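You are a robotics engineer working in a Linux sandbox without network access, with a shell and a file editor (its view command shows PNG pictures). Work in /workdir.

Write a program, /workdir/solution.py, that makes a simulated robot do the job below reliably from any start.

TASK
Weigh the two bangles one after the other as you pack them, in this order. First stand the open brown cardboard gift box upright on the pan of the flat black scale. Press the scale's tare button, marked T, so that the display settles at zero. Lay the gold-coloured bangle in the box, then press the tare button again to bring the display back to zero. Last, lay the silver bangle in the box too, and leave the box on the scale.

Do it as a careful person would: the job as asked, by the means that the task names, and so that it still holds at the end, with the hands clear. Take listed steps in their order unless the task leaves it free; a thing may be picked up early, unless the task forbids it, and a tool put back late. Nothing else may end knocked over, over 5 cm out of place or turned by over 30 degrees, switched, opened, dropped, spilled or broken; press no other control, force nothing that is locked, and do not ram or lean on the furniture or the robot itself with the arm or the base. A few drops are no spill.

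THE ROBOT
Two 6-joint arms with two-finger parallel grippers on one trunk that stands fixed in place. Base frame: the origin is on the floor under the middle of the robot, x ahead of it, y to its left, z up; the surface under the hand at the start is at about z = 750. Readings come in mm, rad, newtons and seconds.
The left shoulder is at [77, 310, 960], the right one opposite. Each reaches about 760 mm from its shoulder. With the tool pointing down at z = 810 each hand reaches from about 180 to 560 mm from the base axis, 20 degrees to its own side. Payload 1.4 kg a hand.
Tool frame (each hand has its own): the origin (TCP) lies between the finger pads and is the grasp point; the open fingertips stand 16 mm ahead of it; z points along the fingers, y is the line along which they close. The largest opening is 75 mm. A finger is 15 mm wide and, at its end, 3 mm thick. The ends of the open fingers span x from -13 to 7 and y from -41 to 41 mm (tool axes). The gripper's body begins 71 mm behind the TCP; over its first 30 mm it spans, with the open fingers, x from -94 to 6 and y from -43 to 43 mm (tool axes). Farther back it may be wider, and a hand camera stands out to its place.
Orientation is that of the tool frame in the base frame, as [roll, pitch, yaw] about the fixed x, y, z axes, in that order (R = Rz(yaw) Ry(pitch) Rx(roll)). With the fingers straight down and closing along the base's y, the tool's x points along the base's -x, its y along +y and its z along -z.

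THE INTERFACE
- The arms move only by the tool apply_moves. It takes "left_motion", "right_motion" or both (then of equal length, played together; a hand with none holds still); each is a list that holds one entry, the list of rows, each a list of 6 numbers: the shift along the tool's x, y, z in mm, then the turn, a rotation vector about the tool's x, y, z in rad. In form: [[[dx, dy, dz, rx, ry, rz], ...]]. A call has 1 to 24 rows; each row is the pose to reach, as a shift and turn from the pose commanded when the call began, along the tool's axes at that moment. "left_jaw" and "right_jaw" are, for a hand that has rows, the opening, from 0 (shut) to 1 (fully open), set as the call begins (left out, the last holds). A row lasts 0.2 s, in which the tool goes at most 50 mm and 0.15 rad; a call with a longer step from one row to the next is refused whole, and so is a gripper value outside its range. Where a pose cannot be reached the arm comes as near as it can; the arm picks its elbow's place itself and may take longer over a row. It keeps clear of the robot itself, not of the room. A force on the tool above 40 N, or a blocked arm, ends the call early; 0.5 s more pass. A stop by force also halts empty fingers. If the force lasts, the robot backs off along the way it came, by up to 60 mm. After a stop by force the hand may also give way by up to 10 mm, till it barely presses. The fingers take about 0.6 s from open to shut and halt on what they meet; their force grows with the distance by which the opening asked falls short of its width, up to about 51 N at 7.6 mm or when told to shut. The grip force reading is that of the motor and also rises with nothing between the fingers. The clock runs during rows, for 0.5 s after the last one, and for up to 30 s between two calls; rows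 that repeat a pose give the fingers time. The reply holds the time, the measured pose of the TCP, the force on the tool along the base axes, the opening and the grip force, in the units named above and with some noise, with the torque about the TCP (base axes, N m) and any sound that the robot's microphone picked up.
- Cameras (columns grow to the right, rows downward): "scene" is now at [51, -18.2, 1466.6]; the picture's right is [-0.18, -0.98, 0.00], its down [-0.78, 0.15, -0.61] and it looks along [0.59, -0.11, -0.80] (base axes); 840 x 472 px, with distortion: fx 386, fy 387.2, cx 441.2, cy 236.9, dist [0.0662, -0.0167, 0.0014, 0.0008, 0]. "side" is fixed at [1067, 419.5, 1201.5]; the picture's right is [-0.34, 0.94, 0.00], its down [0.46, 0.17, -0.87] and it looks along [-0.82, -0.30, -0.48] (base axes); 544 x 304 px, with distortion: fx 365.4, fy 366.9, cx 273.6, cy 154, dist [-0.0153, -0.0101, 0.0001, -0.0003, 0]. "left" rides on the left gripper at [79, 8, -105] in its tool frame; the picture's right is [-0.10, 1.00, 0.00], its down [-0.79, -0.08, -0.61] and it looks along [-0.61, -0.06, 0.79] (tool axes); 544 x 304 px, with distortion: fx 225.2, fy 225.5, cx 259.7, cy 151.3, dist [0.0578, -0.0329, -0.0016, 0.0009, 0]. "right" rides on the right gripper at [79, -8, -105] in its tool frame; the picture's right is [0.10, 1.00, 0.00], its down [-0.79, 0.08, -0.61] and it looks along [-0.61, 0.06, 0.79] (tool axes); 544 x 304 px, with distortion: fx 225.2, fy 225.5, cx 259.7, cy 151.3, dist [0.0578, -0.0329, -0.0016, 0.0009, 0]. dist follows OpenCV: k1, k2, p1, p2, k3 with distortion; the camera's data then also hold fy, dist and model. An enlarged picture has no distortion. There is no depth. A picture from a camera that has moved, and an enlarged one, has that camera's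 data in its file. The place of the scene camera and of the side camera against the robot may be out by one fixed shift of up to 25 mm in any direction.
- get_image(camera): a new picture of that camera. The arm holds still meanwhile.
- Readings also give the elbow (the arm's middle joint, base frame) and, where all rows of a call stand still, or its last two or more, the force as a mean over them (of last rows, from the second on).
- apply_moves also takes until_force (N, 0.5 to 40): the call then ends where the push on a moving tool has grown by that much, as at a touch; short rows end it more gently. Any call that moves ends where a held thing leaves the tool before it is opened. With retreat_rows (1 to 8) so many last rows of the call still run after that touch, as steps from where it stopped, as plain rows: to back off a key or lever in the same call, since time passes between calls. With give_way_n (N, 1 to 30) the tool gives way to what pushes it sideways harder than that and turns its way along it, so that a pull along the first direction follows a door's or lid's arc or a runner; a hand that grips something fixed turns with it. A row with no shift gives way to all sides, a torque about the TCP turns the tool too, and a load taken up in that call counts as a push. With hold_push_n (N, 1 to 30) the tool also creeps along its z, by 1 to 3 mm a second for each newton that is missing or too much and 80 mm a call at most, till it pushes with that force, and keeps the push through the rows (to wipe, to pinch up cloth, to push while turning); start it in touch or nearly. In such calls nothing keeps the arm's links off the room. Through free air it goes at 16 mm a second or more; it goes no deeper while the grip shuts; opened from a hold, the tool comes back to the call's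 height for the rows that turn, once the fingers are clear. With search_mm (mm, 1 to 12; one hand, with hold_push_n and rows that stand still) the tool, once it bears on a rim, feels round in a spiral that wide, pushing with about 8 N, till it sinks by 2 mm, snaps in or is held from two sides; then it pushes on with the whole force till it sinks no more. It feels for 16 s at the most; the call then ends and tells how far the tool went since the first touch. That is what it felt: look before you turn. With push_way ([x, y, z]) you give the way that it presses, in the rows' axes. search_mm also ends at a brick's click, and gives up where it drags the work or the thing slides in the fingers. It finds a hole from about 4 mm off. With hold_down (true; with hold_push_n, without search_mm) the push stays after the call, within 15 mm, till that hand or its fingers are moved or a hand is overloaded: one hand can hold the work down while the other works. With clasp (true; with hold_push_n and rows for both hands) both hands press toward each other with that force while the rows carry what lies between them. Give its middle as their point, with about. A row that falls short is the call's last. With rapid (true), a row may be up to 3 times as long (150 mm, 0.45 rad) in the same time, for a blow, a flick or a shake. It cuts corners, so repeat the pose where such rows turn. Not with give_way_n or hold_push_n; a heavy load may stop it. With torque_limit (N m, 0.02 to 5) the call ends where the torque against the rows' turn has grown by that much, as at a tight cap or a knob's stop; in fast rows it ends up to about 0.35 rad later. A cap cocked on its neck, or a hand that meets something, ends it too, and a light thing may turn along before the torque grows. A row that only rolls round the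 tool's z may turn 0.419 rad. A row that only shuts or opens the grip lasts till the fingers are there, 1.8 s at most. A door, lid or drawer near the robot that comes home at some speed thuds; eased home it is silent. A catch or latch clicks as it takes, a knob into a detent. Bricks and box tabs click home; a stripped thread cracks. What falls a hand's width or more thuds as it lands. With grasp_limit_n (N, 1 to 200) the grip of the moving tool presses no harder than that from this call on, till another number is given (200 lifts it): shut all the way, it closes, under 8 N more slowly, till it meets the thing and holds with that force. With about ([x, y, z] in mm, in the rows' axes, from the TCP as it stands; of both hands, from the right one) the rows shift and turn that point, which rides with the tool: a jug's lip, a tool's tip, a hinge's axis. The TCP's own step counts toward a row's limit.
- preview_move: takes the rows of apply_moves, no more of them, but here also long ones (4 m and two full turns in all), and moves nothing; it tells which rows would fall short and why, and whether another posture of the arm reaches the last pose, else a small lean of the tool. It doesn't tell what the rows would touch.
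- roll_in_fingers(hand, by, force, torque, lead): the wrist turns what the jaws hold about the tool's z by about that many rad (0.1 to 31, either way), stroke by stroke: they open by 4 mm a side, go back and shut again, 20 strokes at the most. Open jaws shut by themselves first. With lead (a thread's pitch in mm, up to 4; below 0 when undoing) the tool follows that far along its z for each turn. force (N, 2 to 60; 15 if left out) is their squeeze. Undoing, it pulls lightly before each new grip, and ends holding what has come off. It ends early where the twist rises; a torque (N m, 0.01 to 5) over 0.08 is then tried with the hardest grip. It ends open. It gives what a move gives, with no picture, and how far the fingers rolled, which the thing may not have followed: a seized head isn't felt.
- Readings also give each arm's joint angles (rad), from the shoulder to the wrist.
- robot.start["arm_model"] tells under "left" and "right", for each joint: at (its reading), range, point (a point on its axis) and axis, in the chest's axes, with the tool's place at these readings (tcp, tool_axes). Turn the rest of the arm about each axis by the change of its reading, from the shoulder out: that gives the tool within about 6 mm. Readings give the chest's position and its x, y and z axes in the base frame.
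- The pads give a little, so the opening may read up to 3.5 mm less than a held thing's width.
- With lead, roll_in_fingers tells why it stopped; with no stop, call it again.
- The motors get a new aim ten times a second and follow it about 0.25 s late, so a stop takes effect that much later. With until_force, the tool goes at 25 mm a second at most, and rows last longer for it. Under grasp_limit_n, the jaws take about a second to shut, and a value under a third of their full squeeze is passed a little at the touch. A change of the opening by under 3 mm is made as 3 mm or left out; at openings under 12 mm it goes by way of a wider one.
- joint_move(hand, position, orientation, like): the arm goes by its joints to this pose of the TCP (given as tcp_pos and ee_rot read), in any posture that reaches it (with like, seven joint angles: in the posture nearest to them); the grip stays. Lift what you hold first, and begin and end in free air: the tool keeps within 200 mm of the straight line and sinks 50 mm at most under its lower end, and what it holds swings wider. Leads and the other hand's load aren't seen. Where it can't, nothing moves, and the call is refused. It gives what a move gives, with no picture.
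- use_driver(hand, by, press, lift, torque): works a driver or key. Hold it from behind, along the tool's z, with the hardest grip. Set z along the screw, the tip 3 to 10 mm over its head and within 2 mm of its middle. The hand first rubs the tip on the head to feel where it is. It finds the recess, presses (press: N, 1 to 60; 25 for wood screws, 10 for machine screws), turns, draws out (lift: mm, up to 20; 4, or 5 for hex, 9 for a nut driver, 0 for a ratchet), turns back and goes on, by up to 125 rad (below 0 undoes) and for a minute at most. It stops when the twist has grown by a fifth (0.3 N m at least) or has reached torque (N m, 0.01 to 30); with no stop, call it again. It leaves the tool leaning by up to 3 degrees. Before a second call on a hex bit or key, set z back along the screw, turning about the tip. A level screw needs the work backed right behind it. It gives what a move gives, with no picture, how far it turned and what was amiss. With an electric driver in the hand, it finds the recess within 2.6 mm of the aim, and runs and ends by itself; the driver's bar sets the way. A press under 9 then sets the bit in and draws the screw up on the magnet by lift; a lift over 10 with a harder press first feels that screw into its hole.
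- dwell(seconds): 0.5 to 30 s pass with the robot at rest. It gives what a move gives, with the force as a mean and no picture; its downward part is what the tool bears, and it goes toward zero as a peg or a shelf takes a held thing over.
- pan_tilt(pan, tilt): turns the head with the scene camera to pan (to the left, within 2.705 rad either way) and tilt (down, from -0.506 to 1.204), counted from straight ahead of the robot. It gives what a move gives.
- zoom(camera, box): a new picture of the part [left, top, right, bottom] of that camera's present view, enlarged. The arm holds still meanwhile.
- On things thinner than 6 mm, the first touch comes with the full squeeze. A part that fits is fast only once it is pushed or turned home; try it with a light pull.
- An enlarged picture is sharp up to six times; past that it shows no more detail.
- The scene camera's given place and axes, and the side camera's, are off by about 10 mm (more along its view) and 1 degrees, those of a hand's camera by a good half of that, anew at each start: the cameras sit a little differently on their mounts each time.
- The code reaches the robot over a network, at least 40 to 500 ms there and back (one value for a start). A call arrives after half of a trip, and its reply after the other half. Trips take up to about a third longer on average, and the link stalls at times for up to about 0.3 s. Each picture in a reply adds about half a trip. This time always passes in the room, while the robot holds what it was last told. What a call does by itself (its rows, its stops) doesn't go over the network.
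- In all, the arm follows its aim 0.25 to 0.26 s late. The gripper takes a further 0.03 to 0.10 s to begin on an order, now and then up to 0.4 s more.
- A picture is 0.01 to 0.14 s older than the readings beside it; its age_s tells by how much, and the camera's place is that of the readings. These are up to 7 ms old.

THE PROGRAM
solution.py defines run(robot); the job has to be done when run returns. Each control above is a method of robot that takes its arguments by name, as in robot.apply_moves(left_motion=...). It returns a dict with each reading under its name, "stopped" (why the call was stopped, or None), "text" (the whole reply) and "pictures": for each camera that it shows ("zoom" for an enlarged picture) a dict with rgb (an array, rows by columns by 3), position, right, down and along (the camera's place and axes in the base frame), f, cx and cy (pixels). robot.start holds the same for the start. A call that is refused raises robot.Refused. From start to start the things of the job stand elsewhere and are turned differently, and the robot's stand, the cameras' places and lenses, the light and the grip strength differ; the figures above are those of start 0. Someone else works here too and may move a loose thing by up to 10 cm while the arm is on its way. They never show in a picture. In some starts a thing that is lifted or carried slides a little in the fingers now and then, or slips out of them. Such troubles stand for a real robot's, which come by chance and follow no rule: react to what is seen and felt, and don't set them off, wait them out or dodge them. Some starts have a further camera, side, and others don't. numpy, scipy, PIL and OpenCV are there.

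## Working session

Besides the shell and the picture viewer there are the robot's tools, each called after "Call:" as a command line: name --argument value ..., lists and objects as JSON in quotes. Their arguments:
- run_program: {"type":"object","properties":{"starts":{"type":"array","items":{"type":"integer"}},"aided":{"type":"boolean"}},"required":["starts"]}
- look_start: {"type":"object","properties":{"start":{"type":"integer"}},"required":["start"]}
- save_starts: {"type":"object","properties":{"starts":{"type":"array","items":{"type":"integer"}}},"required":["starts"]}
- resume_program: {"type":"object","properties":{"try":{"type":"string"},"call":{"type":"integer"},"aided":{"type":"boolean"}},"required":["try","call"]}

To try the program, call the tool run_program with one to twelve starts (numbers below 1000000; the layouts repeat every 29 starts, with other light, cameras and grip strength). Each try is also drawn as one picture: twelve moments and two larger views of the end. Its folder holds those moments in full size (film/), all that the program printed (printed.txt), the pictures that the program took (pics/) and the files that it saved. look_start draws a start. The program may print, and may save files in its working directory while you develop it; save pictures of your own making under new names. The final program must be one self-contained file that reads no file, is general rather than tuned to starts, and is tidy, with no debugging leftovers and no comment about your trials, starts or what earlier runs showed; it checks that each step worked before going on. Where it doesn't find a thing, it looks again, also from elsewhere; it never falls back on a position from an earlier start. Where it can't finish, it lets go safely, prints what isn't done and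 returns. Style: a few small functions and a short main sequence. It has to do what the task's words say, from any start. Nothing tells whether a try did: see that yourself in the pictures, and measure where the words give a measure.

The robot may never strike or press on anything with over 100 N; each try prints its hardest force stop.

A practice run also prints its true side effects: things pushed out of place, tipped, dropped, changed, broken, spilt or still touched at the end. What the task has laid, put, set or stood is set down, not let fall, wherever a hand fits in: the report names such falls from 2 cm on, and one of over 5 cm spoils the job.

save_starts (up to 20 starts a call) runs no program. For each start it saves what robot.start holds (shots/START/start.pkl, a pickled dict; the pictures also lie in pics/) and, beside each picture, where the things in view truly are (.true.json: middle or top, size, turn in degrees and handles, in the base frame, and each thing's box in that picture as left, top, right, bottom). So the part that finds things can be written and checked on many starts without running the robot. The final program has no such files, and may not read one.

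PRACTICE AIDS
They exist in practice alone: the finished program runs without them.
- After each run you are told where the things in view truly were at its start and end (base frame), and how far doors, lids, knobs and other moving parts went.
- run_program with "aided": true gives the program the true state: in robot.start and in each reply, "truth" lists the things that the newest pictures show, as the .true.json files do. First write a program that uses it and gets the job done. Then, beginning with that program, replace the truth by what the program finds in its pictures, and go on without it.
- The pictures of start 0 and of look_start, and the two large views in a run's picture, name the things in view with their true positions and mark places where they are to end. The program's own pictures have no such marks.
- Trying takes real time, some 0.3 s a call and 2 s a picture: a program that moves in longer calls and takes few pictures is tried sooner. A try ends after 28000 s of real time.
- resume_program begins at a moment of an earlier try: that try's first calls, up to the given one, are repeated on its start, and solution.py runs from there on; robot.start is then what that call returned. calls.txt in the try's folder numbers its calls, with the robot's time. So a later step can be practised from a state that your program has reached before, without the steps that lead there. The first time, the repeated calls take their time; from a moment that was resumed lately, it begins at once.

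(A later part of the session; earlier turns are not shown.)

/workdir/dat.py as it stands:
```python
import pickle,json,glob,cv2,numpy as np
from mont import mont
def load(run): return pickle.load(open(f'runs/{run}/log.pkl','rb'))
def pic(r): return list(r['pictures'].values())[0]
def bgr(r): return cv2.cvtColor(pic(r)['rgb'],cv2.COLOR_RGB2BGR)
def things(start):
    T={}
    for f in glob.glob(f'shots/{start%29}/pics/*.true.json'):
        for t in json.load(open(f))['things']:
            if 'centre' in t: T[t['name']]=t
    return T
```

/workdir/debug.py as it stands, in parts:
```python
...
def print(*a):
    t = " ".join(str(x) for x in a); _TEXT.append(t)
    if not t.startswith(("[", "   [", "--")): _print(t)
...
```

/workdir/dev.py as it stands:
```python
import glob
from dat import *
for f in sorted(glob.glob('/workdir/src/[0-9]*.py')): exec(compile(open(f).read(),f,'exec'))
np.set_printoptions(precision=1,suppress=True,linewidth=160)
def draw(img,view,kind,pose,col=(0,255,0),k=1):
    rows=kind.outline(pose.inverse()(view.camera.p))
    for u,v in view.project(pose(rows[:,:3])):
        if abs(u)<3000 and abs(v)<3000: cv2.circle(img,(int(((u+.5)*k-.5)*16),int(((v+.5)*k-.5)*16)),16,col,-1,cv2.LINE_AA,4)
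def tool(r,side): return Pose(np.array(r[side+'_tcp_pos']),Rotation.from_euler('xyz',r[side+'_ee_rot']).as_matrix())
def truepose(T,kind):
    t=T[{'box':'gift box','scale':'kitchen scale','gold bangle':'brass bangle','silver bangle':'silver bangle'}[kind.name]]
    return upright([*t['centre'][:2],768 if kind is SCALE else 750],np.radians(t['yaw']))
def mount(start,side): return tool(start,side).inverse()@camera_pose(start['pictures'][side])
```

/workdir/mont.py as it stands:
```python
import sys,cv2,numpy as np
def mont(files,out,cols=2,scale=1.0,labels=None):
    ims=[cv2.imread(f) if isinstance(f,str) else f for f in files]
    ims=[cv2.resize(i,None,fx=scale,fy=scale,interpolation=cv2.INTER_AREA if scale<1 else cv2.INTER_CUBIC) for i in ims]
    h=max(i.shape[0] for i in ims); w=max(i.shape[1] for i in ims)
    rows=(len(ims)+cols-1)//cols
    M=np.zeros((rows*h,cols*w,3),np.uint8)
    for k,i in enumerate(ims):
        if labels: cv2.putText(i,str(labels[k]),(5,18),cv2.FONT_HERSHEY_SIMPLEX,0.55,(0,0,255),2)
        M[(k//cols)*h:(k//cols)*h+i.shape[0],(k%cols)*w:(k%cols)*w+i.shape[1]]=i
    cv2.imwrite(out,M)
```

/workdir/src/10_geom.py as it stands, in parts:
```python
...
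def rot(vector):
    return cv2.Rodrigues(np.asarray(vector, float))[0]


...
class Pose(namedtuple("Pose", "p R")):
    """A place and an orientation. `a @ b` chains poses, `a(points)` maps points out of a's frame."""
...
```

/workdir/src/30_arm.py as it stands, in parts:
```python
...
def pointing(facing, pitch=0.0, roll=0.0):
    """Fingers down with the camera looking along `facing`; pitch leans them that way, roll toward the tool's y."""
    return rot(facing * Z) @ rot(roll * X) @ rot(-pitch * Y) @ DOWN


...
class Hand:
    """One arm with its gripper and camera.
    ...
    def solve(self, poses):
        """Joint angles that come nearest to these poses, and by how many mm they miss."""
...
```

```bash
cd /workdir && cat src/50_job.py debug.py sh.py; ls; ls runs
```

```text
# ---------------------------------------------------------------- handling

HOVER = 80.0


def look(hand, kind, expected):
    pose = hand.see(kind, expected)
    if pose is None:
        raise Trouble(f"the {hand.side} hand can't see the {kind.name}")
    return pose


def line_up(hand, kind, place, aims, clearance, opening):
    """Follows a thing by the hand's camera till the hand is `clearance` short of the best of its aims."""
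    distance = HOVER
    hand.travel(backed(choose(hand, aims(place)).tool, distance), opening=opening)
    for _ in range(10):
        place = look(hand, kind, place)
        aim = choose(hand, aims(place))
        off = apart(backed(aim.tool, distance), hand.pose)
        if distance == clearance and off < 5:
            return aim
        if distance == clearance and off > 30:
            hand.go(backed(hand.pose, HOVER - clearance))
        distance = HOVER if off > 30 else clearance
        hand.follow(hand.route(backed(aim.tool, distance)), stride=20)
    raise Trouble(f"the {hand.side} hand can't line up with the {kind.name}")


def grasp_seen(hand, kind, grasp):
    """How the thing really sits in the fingers."""
    expected = hand.pose @ grasp.inverse()
    fit = refine(hand.view(disc(expected(kind.level * Z), kind.size + 15)), kind, expected)
    if not believable(fit) or np.linalg.norm(fit.pose.p - expected.p) > 20:
        raise Trouble(f"the {kind.name} isn't in the {hand.side} hand")
    return fit.pose.inverse() @ hand.pose


def take(hand, kind, place, hold, picks):
    """Pinches a thing by its wall and lifts it; returns the tool's pose in the thing's frame."""
    aim = line_up(hand, kind, place, picks, 35 if kind is BOX else 20, PINCH_OPENING)
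    if kind is BOX:
        hand.go(aim.tool, stride=8)
    else:
        hand.go(aim.tool.moved(8 * Z))
        hand.touch_down(aim.tool)
    hand.grip(0, rows=6, grasp_limit_n=20)
    hand.rise(hand.pose.p[2] + 28)
    return grasp_seen(hand, kind, pinch(kind, hold))


def carry(hand, kind, grasp, goal):
    """Takes a held thing to the goal low over the table, at the goal's height for the last stretch."""
    route = hand.route(goal)
    things = [pose @ grasp.inverse() for pose in route]
    lowest = np.array([thing(disc(0 * Z, 0.8 * kind.size))[:, 2].min() for thing in things])
    left = np.array([np.linalg.norm(flat(thing.p - things[-1].p)) for thing in things])
    wanted = np.interp(left, [130, max(left[0], 150)], [lowest[-1], lowest[0]])
    route = [pose.moved(up * Z) for pose, up in zip(route, wanted - lowest)]
    hand.rise(route[0].p[2])
    hand.follow(route, stride=20)


def put(hand, kind, grasp, base_kind, base, settings):
    """Carries a held thing over the scale or the box, lines it up by sight, and sets it down."""
    height = 16 if kind is BOX else BOX_HEIGHT + 10

    def over(aim):
        centring = 0 if kind is BOX else flat(base.p - aim.thing.p)
        return aim.tool.moved(centring + height * Z)

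    aim = choose(hand, settings(base, grasp))
    for turn in range(8):
        carry(hand, kind, grasp, over(aim))
        grasp = grasp_seen(hand, kind, grasp)
        held = hand.pose @ grasp.inverse()
        hidden = [held(np.vstack([rectangle(48, 48) + z * Z for z in (-2, 30)]))] if kind is BOX else []
        base = hand.see(base_kind, base, hidden=hidden) or base
        aim = choose(hand, settings(base, grasp))
        if apart(over(aim), hand.pose) < 4 + turn / 2:
            if hand.touch_down(aim.tool) < 14:
                break
            hand.rise(over(aim).p[2])
    else:
        raise Trouble(f"the {kind.name} can't be set down")
    hand.grip(13, rows=4)
    hand.go(backed(hand.pose, 45), stride=8)
    hand.go(backed(hand.pose, 35))
    return base


def transfer(hands, kind, place, picks, base_kind, base, settings):
    hand, hold = plan_transfer(hands, kind, lambda hold: picks(place, hold), lambda grasp: settings(base, grasp))
    hand.travel(backed(choose(hand, settings(base, pinch(kind, hold))).tool, HOVER), opening=FULL_OPENING)
    base = look(hand, base_kind, base)
    lean = hand.lean
    grasp = take(hand, kind, place, hold, lambda place: picks(place, hold))
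    hand.lean = lean
    base = put(hand, kind, grasp, base_kind, base, settings)
    hand.view(disc(base.p + 15 * Z, 80))
    hand.park()


def tare(hands, head, scale):
    hand = min(hands, key=lambda hand: cheapest(hand, presses(scale)).cost + np.linalg.norm(scale(BUTTON) - hand.base) / 100)
    aim = line_up(hand, SCALE, scale, presses, 20, 0)
    hand.go(aim.tool.moved(8 * Z))
    hand.touch_down(aim.tool, push=9)
    hand.rise(aim.tool.p[2] + 50)
    hand.robot.dwell(seconds=1.5)
    print("zero by hand", shows_zero(hand.view(disc(aim.thing(DISPLAY), 45)), look(hand, SCALE, aim.thing)))
    hand.park()
    print("zero by head", shows_zero(head.view(disc(scale(DISPLAY), 45)), scale))


def run(robot):
    hands, head = [Hand(robot, "left"), Hand(robot, "right")], Head(robot)
    for hand in hands:
        hand.park()
        hand.calibrate()
    ahead = np.array([500.0, 100.0, 0.0])
    scale = head.level(head.search(SCALE, [TABLE_Z + SCALE_HEIGHT], ahead))
    box, gold, silver = (head.search(kind, [TABLE_Z], scale.p) for kind in (BOX, GOLD, SILVER))
    packer = min(hands, key=lambda hand: max(np.linalg.norm(flat(p - hand.base)) for p in (scale(PAN), gold.p, silver.p)))
    scale = head.see(SCALE, scale, 30)
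    transfer(hands, BOX, box, box_picks, SCALE, scale, lambda scale, grasp: box_settings(scale, grasp, packer))
    print("zero by head", shows_zero(head.view(disc(scale(DISPLAY), 45)), scale))
    tare(hands, head, scale)
    box = head.see(BOX, upright(scale(PAN)), 40)
    others = [(SCALE, scale), (SILVER, silver)]
    transfer(hands, GOLD, gold, lambda ring, hold: ring_picks(ring, hold, others), BOX, box, ring_settings)
    print("zero by head", shows_zero(head.view(disc(scale(DISPLAY), 45)), scale))
    box = head.see(BOX, upright(scale(PAN)), 40)
    tare(hands, head, scale)
    transfer(hands, SILVER, silver, lambda ring, hold: ring_picks(ring, hold, others[:1]), BOX, box, ring_settings)
    print("zero by head", shows_zero(head.view(disc(scale(DISPLAY), 45)), scale))
    box = head.see(BOX, upright(scale(PAN)), 40)


# ================= development logging (not part of the final program)
import pickle, time, traceback
np.set_printoptions(precision=1, suppress=True, linewidth=200)
_LOG, _N, _CALL = [], [0], [0]
_TEXT, _print = [], print
def print(*a):
    t = " ".join(str(x) for x in a); _TEXT.append(t)
    if not t.startswith(("[", "   [", "--")): _print(t)
_View_init = View.__init__
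_VIEWS = []
def _init(self, picture, camera=None):
    _View_init(self, picture, camera); self.rgb = picture["rgb"]; self.pic = picture; self.fits = []; self.call = _CALL[0]
    _VIEWS.append(self)
View.__init__ = _init
_depth = [0]
def _wrapfit(fn):
    def inner(view, kind, *a, **k):
        _depth[0] += 1; t = time.process_time()
        try: fit = fn(view, kind, *a, **k)
        finally: _depth[0] -= 1
        if _depth[0] == 0:
            view.fits.append((kind.name, tuple(fit.pose), fit.match, fit.seen))
            if len(view.fits) < 3 and fit.match > .25:
                print(f"   [{view.call}] {fn.__name__} {kind.name} m{fit.match:.2f} s{fit.seen:.2f} p{fit.pose.p} d{fit.pose.p - a[0].p} yaw{np.degrees(heading(fit.pose.R[:, 0])):.0f} tilt{np.degrees(fit.pose.tilt()):.1f} cpu{time.process_time() - t:.1f}")
        return fit
    return inner
refine, find = _wrapfit(refine), _wrapfit(find)
_play = Hand.play
def _logplay(self, poses, opening=None, **o):
    try: _play(self, poses, opening, **o)
    finally:
        g = poses[-1]
        print(f"[{_CALL[0]}] {self.side[0]} n{len(poses)} to{g.p} err{self.pose.p - g.p} ang{np.degrees(rotvec(self.pose.R @ g.R.T))} f{self.force} w{self.opening} {o or ''} {self.stopped or ''}")
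Hand.play = _logplay
def _named(name):
    fn = globals()[name]
    def inner(*a, **k):
        print("--", name, *[x.name for x in a if isinstance(x, Kind)][:1], *[x for x in a if isinstance(x, Hold)])
        return fn(*a, **k)
    globals()[name] = inner
for _n in ("take", "put", "tare", "transfer"):
    if _n in globals(): _named(_n)
class _Robot:
    def __init__(s, r): s._r = r; s.start = r.start; s.Refused = r.Refused
    def __getattr__(s, n):
        def call(**k):
            r = getattr(s._r, n)(**k); _CALL[0] += 1
            _LOG.append((_CALL[0], n, {a: b for a, b in r.items() if a != "pictures"}))
            if "sound" in r.get("text", "").lower() or "heard" in r.get("text", "").lower(): print("   SOUND", [l for l in r["text"].split("\n") if "sound" in l.lower() or "heard" in l.lower()])
            return r
        return call
_run = run
def run(robot):
    try: _run(_Robot(robot))
    except Exception as e: print('CRASH', repr(e), [f.lineno for f in traceback.extract_tb(e.__traceback__)])
    finally:
        out = []
        open("debug.txt", "w").write("\n".join(_TEXT))
        for v in _VIEWS:
            pic = {k: x for k, x in v.pic.items() if k != "rgb"}
            out.append(dict(call=v.call, png=cv2.imencode(".png", v.rgb)[1], pic=pic, camera=tuple(v.camera), fits=v.fits, mask=cv2.imencode(".png", np.isnan(v.logs[..., 0]).astype(np.uint8))[1]))
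        pickle.dump((out, _LOG), open("log.pkl", "wb"))
import sys
from dev import *
KINDS={k.name:k for k in (BOX,SCALE,GOLD,SILVER,FINGERS)}
def views(run):
    V,L=pickle.load(open(f'runs/{run}/log.pkl','rb')); return V,L
def mk(v):
    pic=dict(v['pic']); pic['rgb']=cv2.imdecode(v['png'],1); view=View(pic,Pose(*v['camera']))
    view.logs[cv2.imdecode(v['mask'],0)>0]=np.nan; view.rgb=pic['rgb']; return view
def render(v,plain=False):
    view=mk(v); im=view.rgb[...,::-1].copy()
    if not plain:
        m=np.isnan(view.logs[...,0]).astype(np.uint8); e=cv2.morphologyEx(m,cv2.MORPH_GRADIENT,np.ones((2,2)))>0; im[e]=(255,80,0)
        for n,p,ma,se in v['fits'][:3]: draw(im,view,KINDS[n],Pose(*p),(0,255,0) if ma>.65 else (0,0,255))
    return cv2.resize(im,(544,304),interpolation=cv2.INTER_AREA)
if __name__=='__main__':
    run=sys.argv[1]; V,L=views(run); plain='plain' in sys.argv
    calls=[int(a) for a in sys.argv[2:] if a.isdigit()]
    S=[v for v in V if not calls or v['call'] in calls]
    mont([render(v,plain) for v in S],'v/s.png',cols=3,labels=[f"{v['call']} "+' '.join(f'{f[2]:.2f}' for f in v['fits'][:2]) for v in S])
__pycache__
base.py
boxset.py
build.sh
dat.py
debug.py
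dev.py
e1.py
e2.py
e3.py
e4.py
fits.pkl
ims.pkl
kin.py
mont.py
pics
runs
sh.py
shots
solution.py
src
start0
t1.py
t10.py
t11.py
t2.py
t3.py
t4.py
t5.py
t6.py
t7.py
t8.py
t9.py
tab.py
v
003_start0
004_start0
005_start1
005_start12
005_start20
005_start23
005_start5
005_start7
006_start0
006_start11
007_start0
007_start1
007_start5
007_start7
008_start0
008_start11
009_start0
```

```bash
cd /workdir && cat runs/008_start11/debug.txt | cut -c1-220; cat dev.py e4.py; ls runs/008_start11
```

```text
[1] l n16 to[ 143.4  514.5 1000. ] err[-0.2 -2.8 -1.7] ang[-0.6  0.1 -0.3] f[3.2 3.4 2.2] w75.1  
   [2] refine fingers m1.00 s1.00 p[-2.  -3.4  9.3] d[-2.  -3.4  9.3] yaw1 tilt0.3 cpu0.0
   [2] refine fingers m1.00 s1.00 p[-1.9 -3.4  9.3] d[-9.2 -4.1 18.8] yaw0 tilt0.3 cpu0.0
[3] r n16 to[ 143.4 -514.3 1000. ] err[-2.8 -0.2 -1. ] ang[-0.2  0.6  0.1] f[ 2.5 -2.6  1.4] w75.1  
   [4] refine fingers m1.00 s1.00 p[-1.2 -1.2  3.1] d[-1.2 -1.2  3.1] yaw-0 tilt0.4 cpu0.0
   [4] refine fingers m1.00 s1.00 p[-1.2 -1.2  3. ] d[-8.5 -0.5 12.5] yaw-0 tilt0.4 cpu0.0
   [6] refine scale m0.69 s1.00 p[456.7 -36.9 776.5] d[  6.8   0.4 -11.8] yaw-135 tilt0.7 cpu0.0
   [6] refine scale m0.34 s1.00 p[487.1 -63.6 770.6] d[ 1.1 -0.6  2.6] yaw45 tilt0.7 cpu0.0
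   [7] find scale m0.98 s1.00 p[453.9 -36.2 781.8] d[-2.9  0.6  5.4] yaw-135 tilt0.8 cpu0.0
   [9] refine box m0.63 s1.00 p[552.3 152.3 758.4] d[  9.1   3.1 -11. ] yaw71 tilt0.8 cpu0.0
   [9] refine box m0.40 s1.00 p[540.7 160.9 750.9] d[-1.3  2.9  0.9] yaw72 tilt2.9 cpu0.0
   [10] find box m0.84 s1.00 p[556.1 153.5 754.3] d[ 3.8  1.2 -4.1] yaw71 tilt0.8 cpu0.8
   [11] refine gold bangle m0.97 s1.00 p[ 253.7 -169.1  744.5] d[ 1.7 -1.1 -5.5] yaw-0 tilt1.9 cpu0.0
   [11] refine gold bangle m0.30 s0.18 p[ 68.2 422.9 770. ] d[-1.2 -2.1 -0.2] yaw-0 tilt0.2 cpu0.0
   [12] find gold bangle m0.97 s1.00 p[ 253.4 -169.8  744.8] d[-0.3 -0.7  0.3] yaw-0 tilt1.5 cpu0.0
   [13] refine silver bangle m0.91 s1.00 p[ 298.9 -305.8  746.8] d[ 0.9 -1.8 -3.2] yaw-0 tilt1.0 cpu0.0
   [13] refine silver bangle m0.30 s0.17 p[ 75.9 506.3 770.2] d[-1.3 -0.2  0. ] yaw-0 tilt0.1 cpu0.0
   [14] find silver bangle m1.00 s1.00 p[ 298.6 -307.   746.9] d[-0.4 -1.2  0.1] yaw-0 tilt0.7 cpu0.0
   [15] find scale m0.98 s1.00 p[462.3 -29.8 768.6] d[1.4 0.8 0.6] yaw-135 tilt0.1 cpu0.0
-- transfer box
[17] l n26 to[433.8 -25.1 872.6] err[ 2.9 -3.4  2.9] ang[-0.9 -0.8 -0.1] f[ 2.6 -1.9  2. ] w75.1  
   [18] find scale m0.85 s0.76 p[468.3 -59.  773.9] d[  6.  -29.3   5.3] yaw-135 tilt4.2 cpu0.6
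-- take box Hold(side=-1, pitch=np.float64(0.0))
[19] l n8 to[513.6 167.5 858.1] err[1.9 1.5 0.3] ang[ 0.2 -0.1  0.1] f[ 5.1 -0.6  0.3] w23.8  
   [20] find box m0.80 s0.96 p[565.6 142.3 752.4] d[  9.5 -11.2  -1.9] yaw72 tilt2.6 cpu0.9
[21] l n4 to[521.2 153.1 811.3] err[-0.7  1.6 -1. ] ang[0.1 0.4 0.2] f[0.9 0.5 1.9] w23.8  
   [22] find box m0.71 s0.88 p[562.3 135.8 752.2] d[-0.7 -2.4 -0.1] yaw71 tilt0.3 cpu0.9
[23] l n5 to[520.5 150.6 776.1] err[ 0.   1.3 -2.3] ang[-0.1  0.3  0.2] f[2.4 0.3 1.4] w23.8  
[24] l n6 to[520.5 151.9 773.8] err[-1.5  0.9 -2.3] ang[0.2 0.5 0.2] f[-5.1  1.2  1.2] w0.7 {'grasp_limit_n': 20} 
[25] l n3 to[519.  152.8 799.5] err[-0.7  0.4 -0.2] ang[ 0.2 -0.  -0. ] f[-4.1  0.8 -1.9] w0.7  
   [26] refine box m0.81 s0.69 p[559.1 136.8 779.1] d[-0.6 -1.7  4.5] yaw72 tilt0.9 cpu0.0
-- put box
[27] l n13 to[438.3 -45.5 806.7] err[-0.2  1.  -2.9] ang[ 0.2  0.6 -0. ] f[-5.5  5.  -0.1] w0.7  
   [28] refine box m0.83 s0.69 p[477.4 -63.8 784.4] d[-0.4 -0.1  0.5] yaw68 tilt1.1 cpu0.0
   [29] find scale m0.83 s0.74 p[463.7 -54.7 772.4] d[-1.8 -2.5  1.2] yaw-135 tilt1.0 cpu0.6
[30] l n1 to[438.1 -44.5 809.2] err[ 0.3 -0.2  2.7] ang[ 0.1  0.  -0. ] f[ 0.3  0.4 -2. ] w0.7  
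[31] l n1 to[436.8 -48.3 807.1] err[-0.6  0.3 -1.7] ang[ 0.3  0.1 -0. ] f[ 6.9 -4.1 -0.9] w0.7  
   [32] refine box m0.82 s0.69 p[475.7 -67.5 786.6] d[ 0. -0.  0.] yaw67 tilt0.3 cpu0.0
   [33] find scale m0.82 s0.72 p[464.2 -55.4 773.7] d[ 0.6 -0.2  1.2] yaw-135 tilt0.2 cpu0.7
[34] l n1 to[436.6 -48.2 800.4] err[ 0.1  1.5 -1. ] ang[0.1 0.3 0.3] f[ 9.  -7.3 -1.8] w0.7  
[35] l n1 to[437.  -48.4 795.4] err[-1.7  1.4 -2.3] ang[ 0.   0.1 -0.2] f[-0.3  0.   1.9] w0.7  
[36] l n1 to[437.2 -48.5 790.4] err[-0.8  0.4  0.9] ang[ 0.1  0.1 -0.2] f[-6.2  6.2  0.8] w0.7  
[37] l n1 to[437.2 -48.5 785.4] err[-0.1  0.5  5.1] ang[-0.2  0.2 -0.1] f[-0.8  1.   4.9] w0.7  
[38] l n1 to[437.2 -48.5 780.4] err[-0.8 -0.9 10.2] ang[-0.1  0.1 -0.1] f[ 5.  -2.9  6. ] w0.7  
[39] l n4 to[436.4 -49.4 790.6] err[-2.   2.2 -1.1] ang[ 0.3  0.6 -0. ] f[-5.6  4.9  2. ] w12.6  
[40] l n6 to[434.5 -47.3 834.5] err[ 1.5 -0.2  1. ] ang[ 0.3  0.  -0. ] f[ 4.1 -2.8 -1.3] w12.6  
[41] l n2 to[436.1 -47.8 870.5] err[-0.7  0.3  1.2] ang[0. 0. 0.] f[-6.9  5.8 -3. ] w12.6  
[44] l n27 to[ 143.4  514.5 1000. ] err[ 1.1 -0.8  2. ] ang[ 0.2  0.1 -0. ] f[3.1 3.7 2.6] w74.5  
zero by head False
-- tare
[46] r n24 to[363.8  -9.3 867.3] err[-0.6  1.7  1.4] ang[ 0.7  0.  -0.3] f[-0.5 -1.7  2.6] w0.0  
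   [47] find scale m0.90 s0.82 p[462.6 -32.7 772. ] d[ 0.3 -2.9  3.4] yaw-134 tilt0.8 cpu0.7
[48] r n4 to[364.8 -12.5 811.7] err[-0.3 -0.6 -1.1] ang[-0.1  0.3 -0. ] f[-1.3  0.   0.5] w0.0  
   [49] find scale m0.92 s0.68 p[464.5 -34.4 770.4] d[ 1.  -2.7 -2.2] yaw-134 tilt1.3 cpu0.0
[50] r n1 to[365.6 -16.4 797.7] err[-0.6 -1.9 -1.9] ang[-0.3  0.6 -0.1] f[-1.2  0.3  0.8] w0.0  
   SOUND ['heard: click']
[51] r n1 to[365.5 -16.7 790.8] err[-2.8 -1.5 -2.1] ang[-0.4  0.3 -0. ] f[2.1 1.6 2.1] w0.0  
[52] r n1 to[365.6 -16.4 785.8] err[-1.5 -2.7  2.7] ang[-0.4  0.4 -0. ] f[-5.2 -2.6  1.2] w0.0  
[53] r n1 to[365.6 -16.4 780.8] err[-3.1 -1.6  6.4] ang[-0.2  0.4  0.2] f[ 0.7 -0.1  5.9] w0.0  
[54] r n1 to[365.6 -16.4 775.8] err[-2.2 -2.6 11.2] ang[-0.1  0.4  0. ] f[-0.5 -1.1  7.5] w0.0  
[55] r n1 to[365.6 -16.4 770.8] err[-2.7 -1.5 15.8] ang[-0.2  0.3  0.2] f[-0.9 -1.9 10.9] w0.0  
[56] r n5 to[362.9 -17.9 839.7] err[-0.9 -1.6  0.2] ang[-0.1 -0.1  0. ] f[ 0.   0.2 -3.3] w0.0  
   [59] find scale m0.92 s0.80 p[463.4 -33.6 771.5] d[-1.   1.7  0.8] yaw-134 tilt0.2 cpu0.0
zero by hand True
[60] r n1 to[362.  -19.5 850. ] err[-1.  -0.9  0.7] ang[ 0. -0.  0.] f[ 1.5  0.2 -3.1] w0.0  
[61] r n23 to[ 143.4 -514.3 1000. ] err[-3.2  1.9  1.9] ang[0.3 0.7 0.1] f[ 1.6  0.8 -0.5] w74.8  
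zero by head True
   [63] find box m0.94 s1.00 p[473.5 -43.6 771. ] d[-1.6 -1.   2.4] yaw67 tilt0.7 cpu0.2
-- transfer gold bangle
[64] r n23 to[462.3 -72.  868.1] err[-4.2  1.5  1.6] ang[ 0.3  0.1 -0.1] f[-3.4 -1.   0.8] w74.8  
   [65] find box m0.93 s0.90 p[477.7 -51.4 770.1] d[ 4.2 -7.9 -0.9] yaw68 tilt1.1 cpu0.0
-- take gold bangle Hold(side=1, pitch=0)
[66] r n19 to[ 282.5 -188.1  840.3] err[-1.3 -0.4  1.4] ang[ 0.3 -0.  -0.1] f[ 4.5  1.8 -1.4] w23.8  
   [67] find gold bangle m1.00 s1.00 p[ 256.2 -178.4  748.3] d[ 2.8 -8.6  3.5] yaw-0 tilt0.8 cpu0.0
[68] r n4 to[ 284.1 -195.1  784.5] err[-1.9 -1.1  0.4] ang[ 0.3  0.1 -0. ] f[-2.1  0.6  2.4] w23.8  
   [69] find gold bangle m0.98 s0.83 p[ 255.  -180.6  749.3] d[-0.  -1.4  0.8] yaw-0 tilt1.7 cpu0.0
[70] r n1 to[ 284.4 -195.5  773.5] err[-1.6  0.1  0.2] ang[ 0.2 -0.   0.2] f[-2.3 -3.4  1.6] w23.8  
[71] r n1 to[ 283.8 -195.5  768.7] err[0.9 0.1 0.9] ang[ 0.3 -0.   0. ] f[-0.5  0.5  0.3] w23.8  
[72] r n1 to[ 284.4 -195.5  763.7] err[-0.4  1.2  2.8] ang[ 0.2 -0.3  0.2] f[-1.3 -1.5  5.8] w23.8  
[73] r n1 to[ 284.4 -195.5  758.7] err[0.1 0.8 7.6] ang[ 0.  -0.1  0.1] f[-4.2 -2.1  8.5] w24.1  
[74] r n6 to[ 284.5 -194.7  766.3] err[-0.3 -0.4  0.2] ang[-0.1  0.2  0.1] f[-2.9 -2.4  0.6] w4.8 {'grasp_limit_n': 20} 
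[75] r n3 to[ 284.2 -195.1  794.5] err[-0.2  0.9  0. ] ang[-0.1  0.1  0. ] f[ 0.4  0.7 -3.8] w4.8  
   [76] refine gold bangle m1.00 s0.68 p[ 254.7 -178.7  775.7] d[-0.2 -0.3 -2.8] yaw60 tilt1.2 cpu0.0
-- put gold bangle
[78] r n25 to[476.5 -85.4 827.4] err[-0.4  1.1  1. ] ang[-0.1 -0.3  0.1] f[-6.9 -3.2 -0.9] w4.8  
   [79] refine gold bangle m0.68 s0.68 p[475.8 -50.8 808.3] d[ 0.3  0.1 -1.8] yaw-2 tilt0.9 cpu0.0
   [80] find box m0.89 s0.80 p[476.7 -55.  769.5] d[ 0.8 -3.  -0.2] yaw68 tilt0.6 cpu1.0
[81] r n1 to[476.  -84.2 823.4] err[-1.7 -0.8 -3.4] ang[-0.2  0.4  0.2] f[ 8.7  3.  -1.2] w4.8  
[82] r n1 to[475.8 -84.  818.4] err[-1.  -0.8 -2.1] ang[-0.1  0.3  0.2] f[ 6.8  1.9 -0.4] w4.8  
[83] r n1 to[475.7 -83.9 813.4] err[-1.3 -0.3 -2. ] ang[-0.1  0.1  0.3] f[6.6 3.3 0.2] w4.8  
[84] r n1 to[475.5 -83.7 808.4] err[ 1.9 -0.3  0.2] ang[ 0.2 -0.4 -0.1] f[ 1.4 -0.3  0.5] w4.8  
[85] r n1 to[475.4 -83.6 803.4] err[-1.7 -0.  -3.7] ang[0.  0.5 0.1] f[4.7 2.2 0.4] w4.8  
[86] r n1 to[475.2 -83.4 798.4] err[-2.5 -1.8 -4.5] ang[-0.4  0.4 -0. ] f[-4.  -2.3 -0.5] w4.8  
[87] r n1 to[475.1 -83.3 793.4] err[ 1.8  1.  -0.8] ang[ 0.1 -0.2 -0. ] f[-12.8  -5.7   0.6] w4.8  
[88] r n1 to[475.  -83.2 788.4] err[2.5 0.7 3.3] ang[ 0.1 -0.2 -0. ] f[0.6 0.6 1.4] w4.8  
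[89] r n1 to[475.  -83.2 783.4] err[1.8 1.  3.8] ang[ 0.2 -0.4  0. ] f[9.8 4.1 2.7] w4.8  
[90] r n1 to[475.  -83.2 778.4] err[ 2.1 -0.2  8.1] ang[ 0.2 -0.4 -0.1] f[4.7 3.1 7. ] w4.8  
[91] r n4 to[477.1 -83.4 786.5] err[-0.1  0.9  0.4] ang[ 0.2 -0.   0.1] f[-1.  -0.9  2.9] w12.9  
[92] r n6 to[476.6 -83.4 831.9] err[ 0.  -2.  -0.1] ang[0.  0.2 0.2] f[ 0.1  0.7 -2.7] w12.9  
[93] r n2 to[476.4 -86.1 866.8] err[-1.6 -1.1 -2.2] ang[-0.1  0.5  0.1] f[-12.7  -4.8  -1. ] w12.9  
[95] r n23 to[ 143.4 -514.3 1000. ] err[-1.  -0.6  2.2] ang[-0.2  0.6 -0. ] f[ 2.  -4.1  2.1] w75.1  
zero by head False
   [97] find box m0.93 s1.00 p[473.9 -44.2 770. ] d[-1.1 -1.7  1.4] yaw67 tilt0.7 cpu0.9
-- tare
[98] r n24 to[363.8  -9.3 867.3] err[-2.3  1.1  1.2] ang[ 0.6  0.  -0.2] f[3.4 0.5 2. ] w0.0  
   [99] find scale m0.90 s0.82 p[462.4 -33.  772. ] d[ 0.1 -3.2  3.4] yaw-134 tilt1.1 cpu0.0
[100] r n4 to[364.8 -12.5 811.9] err[-2.3 -2.2 -1.5] ang[-0.2  0.1  0.1] f[0.2 0.8 2.6] w0.0  
   [101] find scale m0.93 s0.70 p[464.5 -34.6 770.7] d[ 0.9 -3.  -2.2] yaw-134 tilt1.1 cpu0.0
[102] r n1 to[365.6 -16.4 797.9] err[-1.5 -0.6 -2.2] ang[-0.1  0.5  0.1] f[-2.6 -0.3  1.3] w0.0  
[103] r n1 to[365.4 -16.5 790.7] err[-1.7 -0.6 -1.4] ang[-0.2  0.2 -0. ] f[-0.2 -0.3  1.5] w0.0  
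   SOUND ['heard: click']
[104] r n1 to[365.6 -16.4 785.7] err[-1.7 -0.7  2.6] ang[0.  0.5 0.3] f[-4.9 -3.2  2.1] w0.0  
[105] r n1 to[365.6 -16.4 780.7] err[-2.8 -0.   6.4] ang[-0.1  0.4  0.4] f[2.4 2.  6.1] w0.0  
[106] r n1 to[365.6 -16.4 775.7] err[-2.  -0.6 11.3] ang[0.1 0.5 0.3] f[2.1 0.4 7.5] w0.0  
[107] r n1 to[365.6 -16.4 770.7] err[-2.9  0.1 15.7] ang[0.1 0.5 0.4] f[-2.3 -3.  10.8] w0.0  
[108] r n5 to[362.7 -16.3 839.9] err[-0.1 -1.3 -0.3] ang[ 0.   0.  -0.1] f[-2.8 -3.2 -2.3] w0.0  
   [111] find scale m0.92 s0.81 p[463.2 -34.1 769.9] d[-1.2  1.3 -1. ] yaw-134 tilt0.3 cpu0.0
zero by hand True
[112] r n1 to[362.6 -17.6 850. ] err[-0.7 -0.1 -1.2] ang[ 0.1 -0.1 -0.1] f[ 0.2  0.5 -2.5] w0.0  
[113] r n24 to[ 143.4 -514.3 1000. ] err[ 1.6  1.2 -0.8] ang[-0.2  0.3  0.3] f[ 2.6 -2.   0.8] w75.1  
zero by head True
-- transfer silver bangle
[115] r n23 to[462.7 -72.5 867.2] err[-3.6  2.8 -0.9] ang[ 0.4 -0.1  0.3] f[5.  1.7 1.4] w75.1  
   [116] find box m0.94 s0.90 p[477.9 -51.9 770.3] d[ 4.  -7.7  0.3] yaw68 tilt1.2 cpu0.0
-- take silver bangle Hold(side=1, pitch=0)
[117] r n12 to[ 310.3 -338.7  842.6] err[-2.7  0.2  1.2] ang[ 0.2 -0.1  0.4] f[ 2.8  0.5 -0.5] w24.1  
   [118] find silver bangle m1.00 s0.95 p[ 300.  -321.4  749.3] d[  1.5 -14.5   2.5] yaw-0 tilt1.2 cpu0.0
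[119] r n4 to[ 312.1 -350.2  785.7] err[-1.8  0.1  0.2] ang[0.2 0.2 0.2] f[ 0.9  0.8 -0.4] w24.1  
   [120] find silver bangle m1.00 s0.82 p[ 298.7 -320.1  750.6] d[-1.2 -0.7  0.8] yaw-0 tilt0.5 cpu0.0
[121] r n1 to[ 311.2 -350.9  774.5] err[-2.1 -0.3 -0.7] ang[ 0.2  0.4 -0.1] f[0.8 0.6 2.2] w24.1  
[122] r n1 to[ 310.5 -351.   768.8] err[-1.2  0.6  0.1] ang[-0.1  0.4  0.1] f[ 0.9 -0.4  1.9] w24.1  
[123] r n1 to[ 311.2 -350.9  763.8] err[-2.3 -0.5  1.6] ang[ 0.2  0.3 -0.2] f[ 2.8 -0.3  4. ] w24.1  
[124] r n1 to[ 311.2 -350.9  758.8] err[-2.5 -0.5  6.3] ang[ 0.   0.4 -0.1] f[-2.2  1.7  7.3] w24.1  
[125] r n6 to[ 308.7 -351.4  765.1] err[-0.3  0.4  0.5] ang[-0.1  0.1 -0.1] f[ 2.  -0.2  3. ] w5.4 {'grasp_limit_n': 20} 
[126] r n3 to[ 308.4 -351.   793.6] err[ 0.4 -0.4 -1. ] ang[-0.   0.2 -0.1] f[-0.5  0.9 -3.5] w5.4  
   [127] refine silver bangle m1.00 s0.65 p[ 297.9 -320.1  776.8] d[1.4 0.5 0. ] yaw20 tilt1.3 cpu0.0
-- put silver bangle
[128] r n21 to[474.8 -85.2 825.9] err[-1.   0.5  1.5] ang[0.3 0.1 0.2] f[-10.3  -5.1  -1.2] w5.4  
   [129] refine silver bangle m0.92 s0.65 p[476.3 -50.9 807.7] d[ 1.4  0.9 -3.4] yaw-2 tilt2.6 cpu0.0
   [130] find box m0.81 s0.81 p[474.7 -53.2 769.1] d[-1.3 -0.8 -0.8] yaw68 tilt0.5 cpu1.0
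[131] r n9 to[462.  -83.3 829.7] err[-3.9 -1.5 -2.2] ang[-0.2  0.8  0.2] f[-4.4 -1.2 -1.4] w5.4  
   [132] refine silver bangle m1.00 s0.65 p[469.2 -54.7 809.3] d[-1.5 -0.5  2.9] yaw-21 tilt5.0 cpu0.0
   [133] find box m0.93 s0.72 p[475.9 -54.3 770.2] d[ 0.9 -1.5  0.9] yaw68 tilt0.5 cpu0.0
[134] r n1 to[457.3 -85.2 831.1] err[-3.5 -1.7  1.8] ang[-0.4  0.7 -0.1] f[-5.3 -2.2 -2.6] w5.4  
[135] r n3 to[463.4 -85.7 825.1] err[-1.6 -0.7 -1.4] ang[-0.3  0.3  0.2] f[ 6.6  3.1 -0.9] w5.4  
   [136] refine silver bangle m1.00 s0.65 p[474.5 -55.3 807.5] d[ 0.2  0.3 -0.4] yaw-22 tilt0.6 cpu0.0
   [137] find box m0.91 s0.74 p[477.1 -54.  770.6] d[1.  0.7 0.6] yaw68 tilt0.3 cpu0.0
[138] r n1 to[462.3 -85.7 818.7] err[-2.1 -0.6 -1.6] ang[-0.2  0.3  0.1] f[8.9 4.  0. ] w5.4  
[139] r n1 to[462.8 -85.  813.7] err[-0.1  0.1  0.1] ang[-0.2 -0.1  0.1] f[-4.3 -1.3  0.8] w5.4  
[140] r n1 to[463.4 -84.4 808.7] err[-1.3 -0.8 -1.9] ang[-0.2  0.3  0. ] f[-1.8 -0.5  0. ] w5.4  
[141] r n1 to[463.9 -83.7 803.7] err[ 0.3  1.4 -1.6] ang[-0.  -0.   0.1] f[-8.3 -2.8  0.1] w5.4  
[142] r n1 to[464.4 -83.  798.7] err[-0.3 -0.9 -2.2] ang[-0.   0.2  0. ] f[3.3 1.6 1. ] w5.4  
[143] r n1 to[464.9 -82.3 793.7] err[-1.5  0.5 -1.2] ang[-0.2  0.4  0. ] f[-8.  -3.7  0.5] w5.4  
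[144] r n1 to[465.4 -81.6 788.7] err[-0.3 -0.6  3.5] ang[0. 0. 0.] f[7.8 2.5 4. ] w5.4  
[145] r n1 to[465.5 -81.5 783.7] err[-1.3  0.5  7.8] ang[-0.1  0.1  0.1] f[-4.6 -2.2  4.3] w5.4  
[146] r n4 to[464.2 -81.  791.5] err[-1.  -0.3 -0.7] ang[0.1 0.2 0.1] f[-1.5 -1.   2.7] w13.3  
[147] r n6 to[464.1 -83.1 835.8] err[-0.7 -0.4 -1.1] ang[-0.1  0.1 -0.2] f[ 4.7  1.3 -1.7] w13.3  
[148] r n2 to[464.2 -84.9 869.7] err[-0.6 -0.  -1.8] ang[0.  0.  0.1] f[-4.1 -1.4 -1.8] w13.3  
[150] r n23 to[ 143.4 -514.3 1000. ] err[-0.2  2.4  1. ] ang[-0.4  0.2  0.2] f[ 3.5 -5.2  3.3] w74.8  
zero by head False
   [152] find box m0.92 s1.00 p[472.8 -47.1 770.4] d[-2.2 -4.6  1.8] yaw66 tilt0.8 cpu1.0
import glob
from dat import *
for f in sorted(glob.glob('/workdir/src/[0-9]*.py')): exec(compile(open(f).read(),f,'exec'))
np.set_printoptions(precision=1,suppress=True,linewidth=160)
def draw(img,view,kind,pose,col=(0,255,0),k=1):
    rows=kind.outline(pose.inverse()(view.camera.p))
    for u,v in view.project(pose(rows[:,:3])):
        if abs(u)<3000 and abs(v)<3000: cv2.circle(img,(int(((u+.5)*k-.5)*16),int(((v+.5)*k-.5)*16)),16,col,-1,cv2.LINE_AA,4)
def tool(r,side): return Pose(np.array(r[side+'_tcp_pos']),Rotation.from_euler('xyz',r[side+'_ee_rot']).as_matrix())
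def truepose(T,kind):
    t=T[{'box':'gift box','scale':'kitchen scale','gold bangle':'brass bangle','silver bangle':'silver bangle'}[kind.name]]
    return upright([*t['centre'][:2],768 if kind is SCALE else 750],np.radians(t['yaw']))
def mount(start,side): return tool(start,side).inverse()@camera_pose(start['pictures'][side])

def run(robot):
    np.set_printoptions(precision=1,suppress=True)
    h=Hand(robot,"left")
    c=Pose(h.base+rot(0.3*Z)@X*450+880*Z,pointing(0.3))
    h.travel(c); print("at",h.pose.p-c.p)
    def raw(rows,**k):
        r=robot.apply_moves(left_motion=[rows],**k); h.note(r)
        print(h.pose.p-c.p,r["stopped"],[l for l in r["text"].split("\n") if not l.startswith(("left","right","chest","head","clock"))],[k for k in r if not k.startswith(("left","right","chest","head","clock"))])
    raw([[-20*k,0,0,0,0,0] for k in range(1,7)])
    raw([[0,0,0,0,0,0]])
    raw([[20*k,0,0,0,0,0] for k in range(1,7)])
    raw([[0,0,0,0,0,0]])
    raw([[20*k,0,0,0,0,0] for k in range(1,3)])
calls.txt
debug.txt
film
film.png
log.pkl
pics
printed.txt
solution.py
```

```bash
cd /workdir && cat runs/009_start0/printed.txt | cut -c1-250; python3 - <<'E'
import pickle
d=pickle.load(open('shots/0/start.pkl','rb'))
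print(d.keys()); print(d['arm_model']['left']); print(d['text'][:2000])
E
```

```text
at [ 0.6 -1.7  3.9]
[13.3  2.4  0.1] None [] ['stopped', 'text', 'truth', 'pictures']
[13.   2.3 -1.3] None [] ['stopped', 'text', 'truth', 'pictures']
[-103.1  -34.4   -6. ] None [] ['stopped', 'text', 'truth', 'pictures']
[-103.3  -34.5   -6.1] None [] ['stopped', 'text', 'truth', 'pictures']
[-141.   -46.1   -4.7] None [] ['stopped', 'text', 'truth', 'pictures']
dict_keys(['stopped', 'text', 'clock', 'left_tcp_pos', 'left_ee_rot', 'left_force', 'left_moment', 'left_width', 'left_grasp_force', 'left_joint angles', 'left_elbow', 'right_tcp_pos', 'right_ee_rot', 'right_force', 'right_moment', 'right_width', 'right_grasp_force', 'right_joint angles', 'right_elbow', 'chest position', 'chest axes', 'head pan, tilt', 'pictures', 'arm_model'])
{'at': [-0.53285, 0.47473, 0.0, 1.42925, 1.23691, 1.58249, -0.53041], 'range': [[-2.58309, 3.01942], [-1.53589, 2.05949], [0.0, 0.0], [0.03491, 3.05433], [-1.53589, 1.53589], [0.03491, 3.10669], [-2.05949, 2.05949]], 'point': [[60.0, 300.0, -40.9], [77.2, 310.1, 0.0], [77.2, 310.1, 0.0], [181.2, 371.4, 234.8], [397.5, 499.0, 211.4], [431.6, 519.1, 137.4], [397.4, 499.4, 102.1]], 'axis': [[0.0, 0.0, -1.0], [-0.508, 0.8614, 0.0], [0.0, 0.0, 0.0], [-0.508, 0.8614, 0.0], [-0.508, 0.8614, 0.0], [0.8614, 0.508, 0.0007], [0.0053, -0.0104, 0.9999]], 'slides': [False, False, False, False, False, False, False], 'tcp': [352.7, 500.7, -28.7], 'tool_axes': [[-1.0, -0.0025, 0.0052], [-0.0025, 0.9999, 0.0104], [-0.0053, 0.0104, -0.9999]]}
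clock: 0.0
left_tcp_pos: [352.5, 500.6, 931.2]
left_ee_rot: [3.131, -0.005, -3.14]
left_force: [-0.4, 0.4, 0.4]
left_moment: [0.01, -0.02, 0.01]
left_width: 75.1
left_grasp_force: 0.1
left_joint angles: [-0.532, 0.475, 0.0, 1.429, 1.237, 1.583, -0.531]
left_elbow: [181.3, 370.9, 1194.9]
right_tcp_pos: [357.4, -233.1, 934.4]
right_ee_rot: [3.136, -0.004, -3.142]
right_force: [-0.4, 0.8, -0.5]
right_moment: [-0.01, -0.02, -0.04]
right_width: 75.1
right_grasp_force: 0.1
right_joint angles: [0.19, 0.304, 0.0, 1.656, 1.183, 1.566, 0.192]
right_elbow: [156.9, -280.8, 1212.0]
chest position: [-0.1, 0.0, 959.9]
chest axes: [[1.0, 0.0, 0.0], [0.0, 1.0, 0.0], [0.0, 0.0, 1.0]]
head pan, tilt: [-0.185, 0.92]
```

```bash
cd /workdir && cat > t12.py <<'E'
from dev import *
class R: pass
r=R(); r.start=pickle.load(open('shots/0/start.pkl','rb'))
h=Hand(r,'left')
for z in (770,800,850,880):
  for rr in (440,450,460,465,470,480,490,500,510,520,540):
    c=Pose(h.base+rot(0.3*Z)@X*rr+z*Z,pointing(0.3))
    q,m=h.solve([c]); print(z,rr,np.round(q[0],2).tolist(),round(m[0],1))
V,L=pickle.load(open('runs/009_start0/log.pkl','rb'))
for n,name,rep in L: print(n,name,rep.get('left_joint angles'),rep.get('left_tcp_pos'),rep.get('left_ee_rot'))
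E
python3 t12.py
```

```text
770 440 [-0.3, 1.03, 1.12, 0.99, 1.57, -0.0] 0.0
770 450 [-0.3, 1.08, 1.03, 1.03, 1.57, -0.0] 0.0
770 460 [-0.3, 1.13, 0.92, 1.09, 1.57, -0.0] 0.0
770 465 [-0.3, 1.17, 0.86, 1.12, 1.57, -0.0] 0.0
770 470 [-0.3, 1.2, 0.79, 1.15, 1.57, -0.0] 0.0
770 480 [-0.3, 1.28, 0.63, 1.23, 1.57, -0.0] 0.0
770 490 [-0.3, 1.42, 0.45, 1.37, 1.57, -0.0] 36.2
770 500 [-0.3, 1.51, 0.45, 1.51, 1.57, -0.0] 116.0
770 510 [-0.3, 1.6, 0.45, 1.51, 1.57, -0.0] 165.1
770 520 [-0.3, 1.65, 0.45, 1.51, 1.57, -0.0] 195.7
770 540 [-0.3, 1.73, 0.45, 1.51, 1.57, -0.0] 251.4
800 440 [-0.3, 0.99, 1.08, 1.07, 1.57, -0.0] 0.0
800 450 [-0.3, 1.04, 0.99, 1.12, 1.57, -0.0] 0.0
800 460 [-0.3, 1.1, 0.87, 1.17, 1.57, -0.0] 0.0
800 465 [-0.3, 1.13, 0.81, 1.2, 1.57, -0.0] 0.0
800 470 [-0.3, 1.17, 0.74, 1.24, 1.57, -0.0] 0.0
800 480 [-0.3, 1.27, 0.54, 1.33, 1.57, -0.0] 0.0
800 490 [-0.3, 1.41, 0.45, 1.51, 1.57, -0.0] 78.9
800 500 [-0.3, 1.52, 0.45, 1.51, 1.57, -0.0] 135.6
800 510 [-0.3, 1.56, 0.45, 1.51, 1.57, -0.0] 162.9
800 520 [-0.3, 1.61, 0.45, 1.51, 1.57, -0.0] 191.6
800 540 [-0.3, 1.69, 0.45, 1.51, 1.57, -0.0] 246.6
850 440 [-0.3, 0.94, 0.97, 1.23, 1.57, -0.0] 0.0
850 450 [-0.3, 1.0, 0.86, 1.28, 1.57, -0.0] 0.0
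850 460 [-0.3, 1.07, 0.72, 1.35, 1.57, -0.0] 0.0
850 465 [-0.3, 1.12, 0.64, 1.39, 1.57, -0.0] 0.0
850 470 [-0.3, 1.17, 0.53, 1.44, 1.57, -0.0] 0.0
850 480 [-0.3, 1.31, 0.45, 1.51, 1.57, -0.0] 53.5
850 490 [-0.3, 1.39, 0.45, 1.51, 1.57, -0.0] 102.2
850 500 [-0.3, 1.48, 0.45, 1.51, 1.57, -0.0] 148.1
850 510 [-0.3, 1.51, 0.45, 1.51, 1.57, -0.0] 169.7
850 520 [-0.3, 1.55, 0.45, 1.51, 1.57, -0.0] 197.1
850 540 [-0.3, 1.63, 0.45, 1.51, 1.57, -0.0] 248.9
880 440 [-0.3, 0.93, 0.87, 1.34, 1.57, -0.0] 0.0
880 450 [-0.3, 1.0, 0.74, 1.4, 1.57, -0.0] 0.0
880 460 [-0.3, 1.1, 0.55, 1.49, 1.57, -0.0] 0.0
880 465 [-0.3, 1.17, 0.45, 1.51, 1.57, -0.0] 12.0
880 470 [-0.3, 1.23, 0.45, 1.51, 1.57, -0.0] 37.7
880 480 [-0.3, 1.25, 0.45, 1.51, 1.57, -0.0] 53.5
880 490 [-0.3, 1.41, 0.45, 1.51, 1.57, -0.0] 135.1
880 500 [-0.3, 1.45, 0.45, 1.51, 1.57, -0.0] 160.0
880 510 [-0.3, 1.48, 0.45, 1.51, 1.57, -0.0] 179.7
880 520 [-0.3, 1.53, 0.45, 1.51, 1.57, -0.0] 207.1
880 540 [-0.3, 1.6, 0.45, 1.51, 1.57, -0.0] 255.9Traceback (most recent call last):
  File "/workdir/t12.py", line 9, in <module>
    V,L=pickle.load(open('runs/009_start0/log.pkl','rb'))
                    ~~~~^^^^^^^^^^^^^^^^^^^^^^^^^^^^^^^^
FileNotFoundError: [Errno 2] No such file or directory: 'runs/009_start0/log.pkl'
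```

```bash
cd /workdir && cat shots/0/pics/000_scene.true.json | head -c 2500; echo; cat dat.py t7.py; cat runs/008_start11/printed.txt | tail -20
```

```text
{"time_s": 0.0, "things": [{"name": "gift box", "centre": [696.0, 194.0, 764.0], "size": [90.0, 90.0, 28.0], "yaw": -31.0, "tilt": 0, "foot_top_z": [750.0, 778.0], "box": [271, 185, 329, 230]}, {"name": "kitchen scale pan", "top": [550.0, -55.0, 768.0], "size": [146.0, 140.0], "yaw": -135.0}, {"name": "kitchen scale tare button", "centre": [438.0, -21.0, 769.0], "handles": [[438.0, -21.0, 771.0]], "moves": "slides", "axis": [0.0, 0.0, -1.0], "now": -0.0, "shut_open": [0.0, 2.0], "box": [401, 285, 410, 293]}, {"name": "brass bangle", "centre": [393.0, -107.0, 752.0], "size": [74.0, 74.0, 7.0], "yaw": -142.0, "tilt": 0, "foot_top_z": [749.0, 756.0], "box": [435, 290, 470, 323]}, {"name": "gift box", "top": [696.0, 194.0, 751.0], "size": [84.0, 84.0], "yaw": -31.0}, {"name": "silver bangle", "centre": [400.0, -262.0, 752.0], "size": [74.0, 74.0, 7.0], "yaw": -135.0, "tilt": 0, "foot_top_z": [749.0, 756.0], "box": [509, 276, 544, 308]}, {"name": "pliers", "centre": [595.0, -294.0, 758.0], "size": [173.0, 40.0, 16.0], "yaw": -65.0, "tilt": 1, "foot_top_z": [748.0, 767.0], "handles": [[584.0, -254.0, 757.0]], "box": [489, 218, 518, 238]}, {"name": "teaspoon", "centre": [488.0, -417.0, 757.0], "size": [140.0, 29.0, 14.0], "yaw": -50.0, "tilt": 0, "foot_top_z": [750.0, 764.0], "handles": [[475.0, -402.0, 757.0]], "box": [566, 224, 602, 267]}, {"name": "kitchen scale", "centre": [537.0, -42.0, 759.0], "size": [170.0, 220.0, 18.0], "yaw": -135.0, "tilt": 0, "foot_top_z": [750.0, 768.0], "box": [350, 202, 468, 303]}, {"name": "ruler", "centre": [580.0, -410.0, 751.0], "size": [312.0, 34.0, 3.0], "yaw": -43.0, "tilt": 0, "foot_top_z":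 [750.0, 753.0], "box": [529, 173, 596, 265]}]}
import pickle,json,glob,cv2,numpy as np
from mont import mont
def load(run): return pickle.load(open(f'runs/{run}/log.pkl','rb'))
def pic(r): return list(r['pictures'].values())[0]
def bgr(r): return cv2.cvtColor(pic(r)['rgb'],cv2.COLOR_RGB2BGR)
def things(start):
    T={}
    for f in glob.glob(f'shots/{start%29}/pics/*.true.json'):
        for t in json.load(open(f))['things']:
            if 'centre' in t: T[t['name']]=t
    return T
from dev import *
import time
class Rb: pass
for s in range(29):
    rb=Rb(); rb.start=pickle.load(open(f'shots/{s}/start.pkl','rb')); T=things(s)
    H=[Hand(rb,'left'),Hand(rb,'right')]
    sc,box,g,sv=[truepose(T,k) for k in (SCALE,BOX,GOLD,SILVER)]
    t0=time.time()
    packer=min(H,key=lambda h:max(np.linalg.norm(flat(p-h.base)) for p in (sc(PAN),g.p,sv.p)))
    h,hold=plan_transfer(H,BOX,lambda ho:box_picks(box,ho),lambda gr:box_settings(sc,gr,packer))
    a=cheapest(h,box_picks(box,hold)); b=cheapest(h,box_settings(sc,pinch(BOX,hold),packer))
    rl=lambda P:np.degrees(np.arcsin(abs(P.R[2,1])))
    o=f'{s} box {h.side[0]} side {hold.side} pitch {np.degrees(hold.pitch):.0f} pick {a[0]:.0f} roll {rl(a[1]):.0f} set {b[0]:.0f} roll {rl(b[1]):.0f} hov {h.solve([backed(a[1],80),backed(b[1],80)])[1].round()}'
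    for r,ot in ((g,sv),(sv,g)):
        pk=lambda ho:ring_picks(r,ho,[(SCALE,sc),(GOLD,ot)])
        h,hold=plan_transfer(H,GOLD,pk,lambda gr:ring_settings(b[2],gr))
        c=cheapest(h,pk(hold)); d=cheapest(h,ring_settings(b[2],pinch(GOLD,hold)))
        o+=f' | {h.side[0]} {hold.side} {c[0]:.0f} {d[0]:.0f} roll {rl(d[1]):.0f} hov {h.solve([backed(c[1],80),backed(d[1],80)])[1].round()}'
    print(o,f't{time.time()-t0:.1f}', [round(cheapest(h,presses(sc)).cost,1) for h in H])
zero by head False
   SOUND ['heard: click']
zero by hand True
zero by head True
zero by head False
   SOUND ['heard: click']
zero by hand True
zero by head True
zero by head False
```

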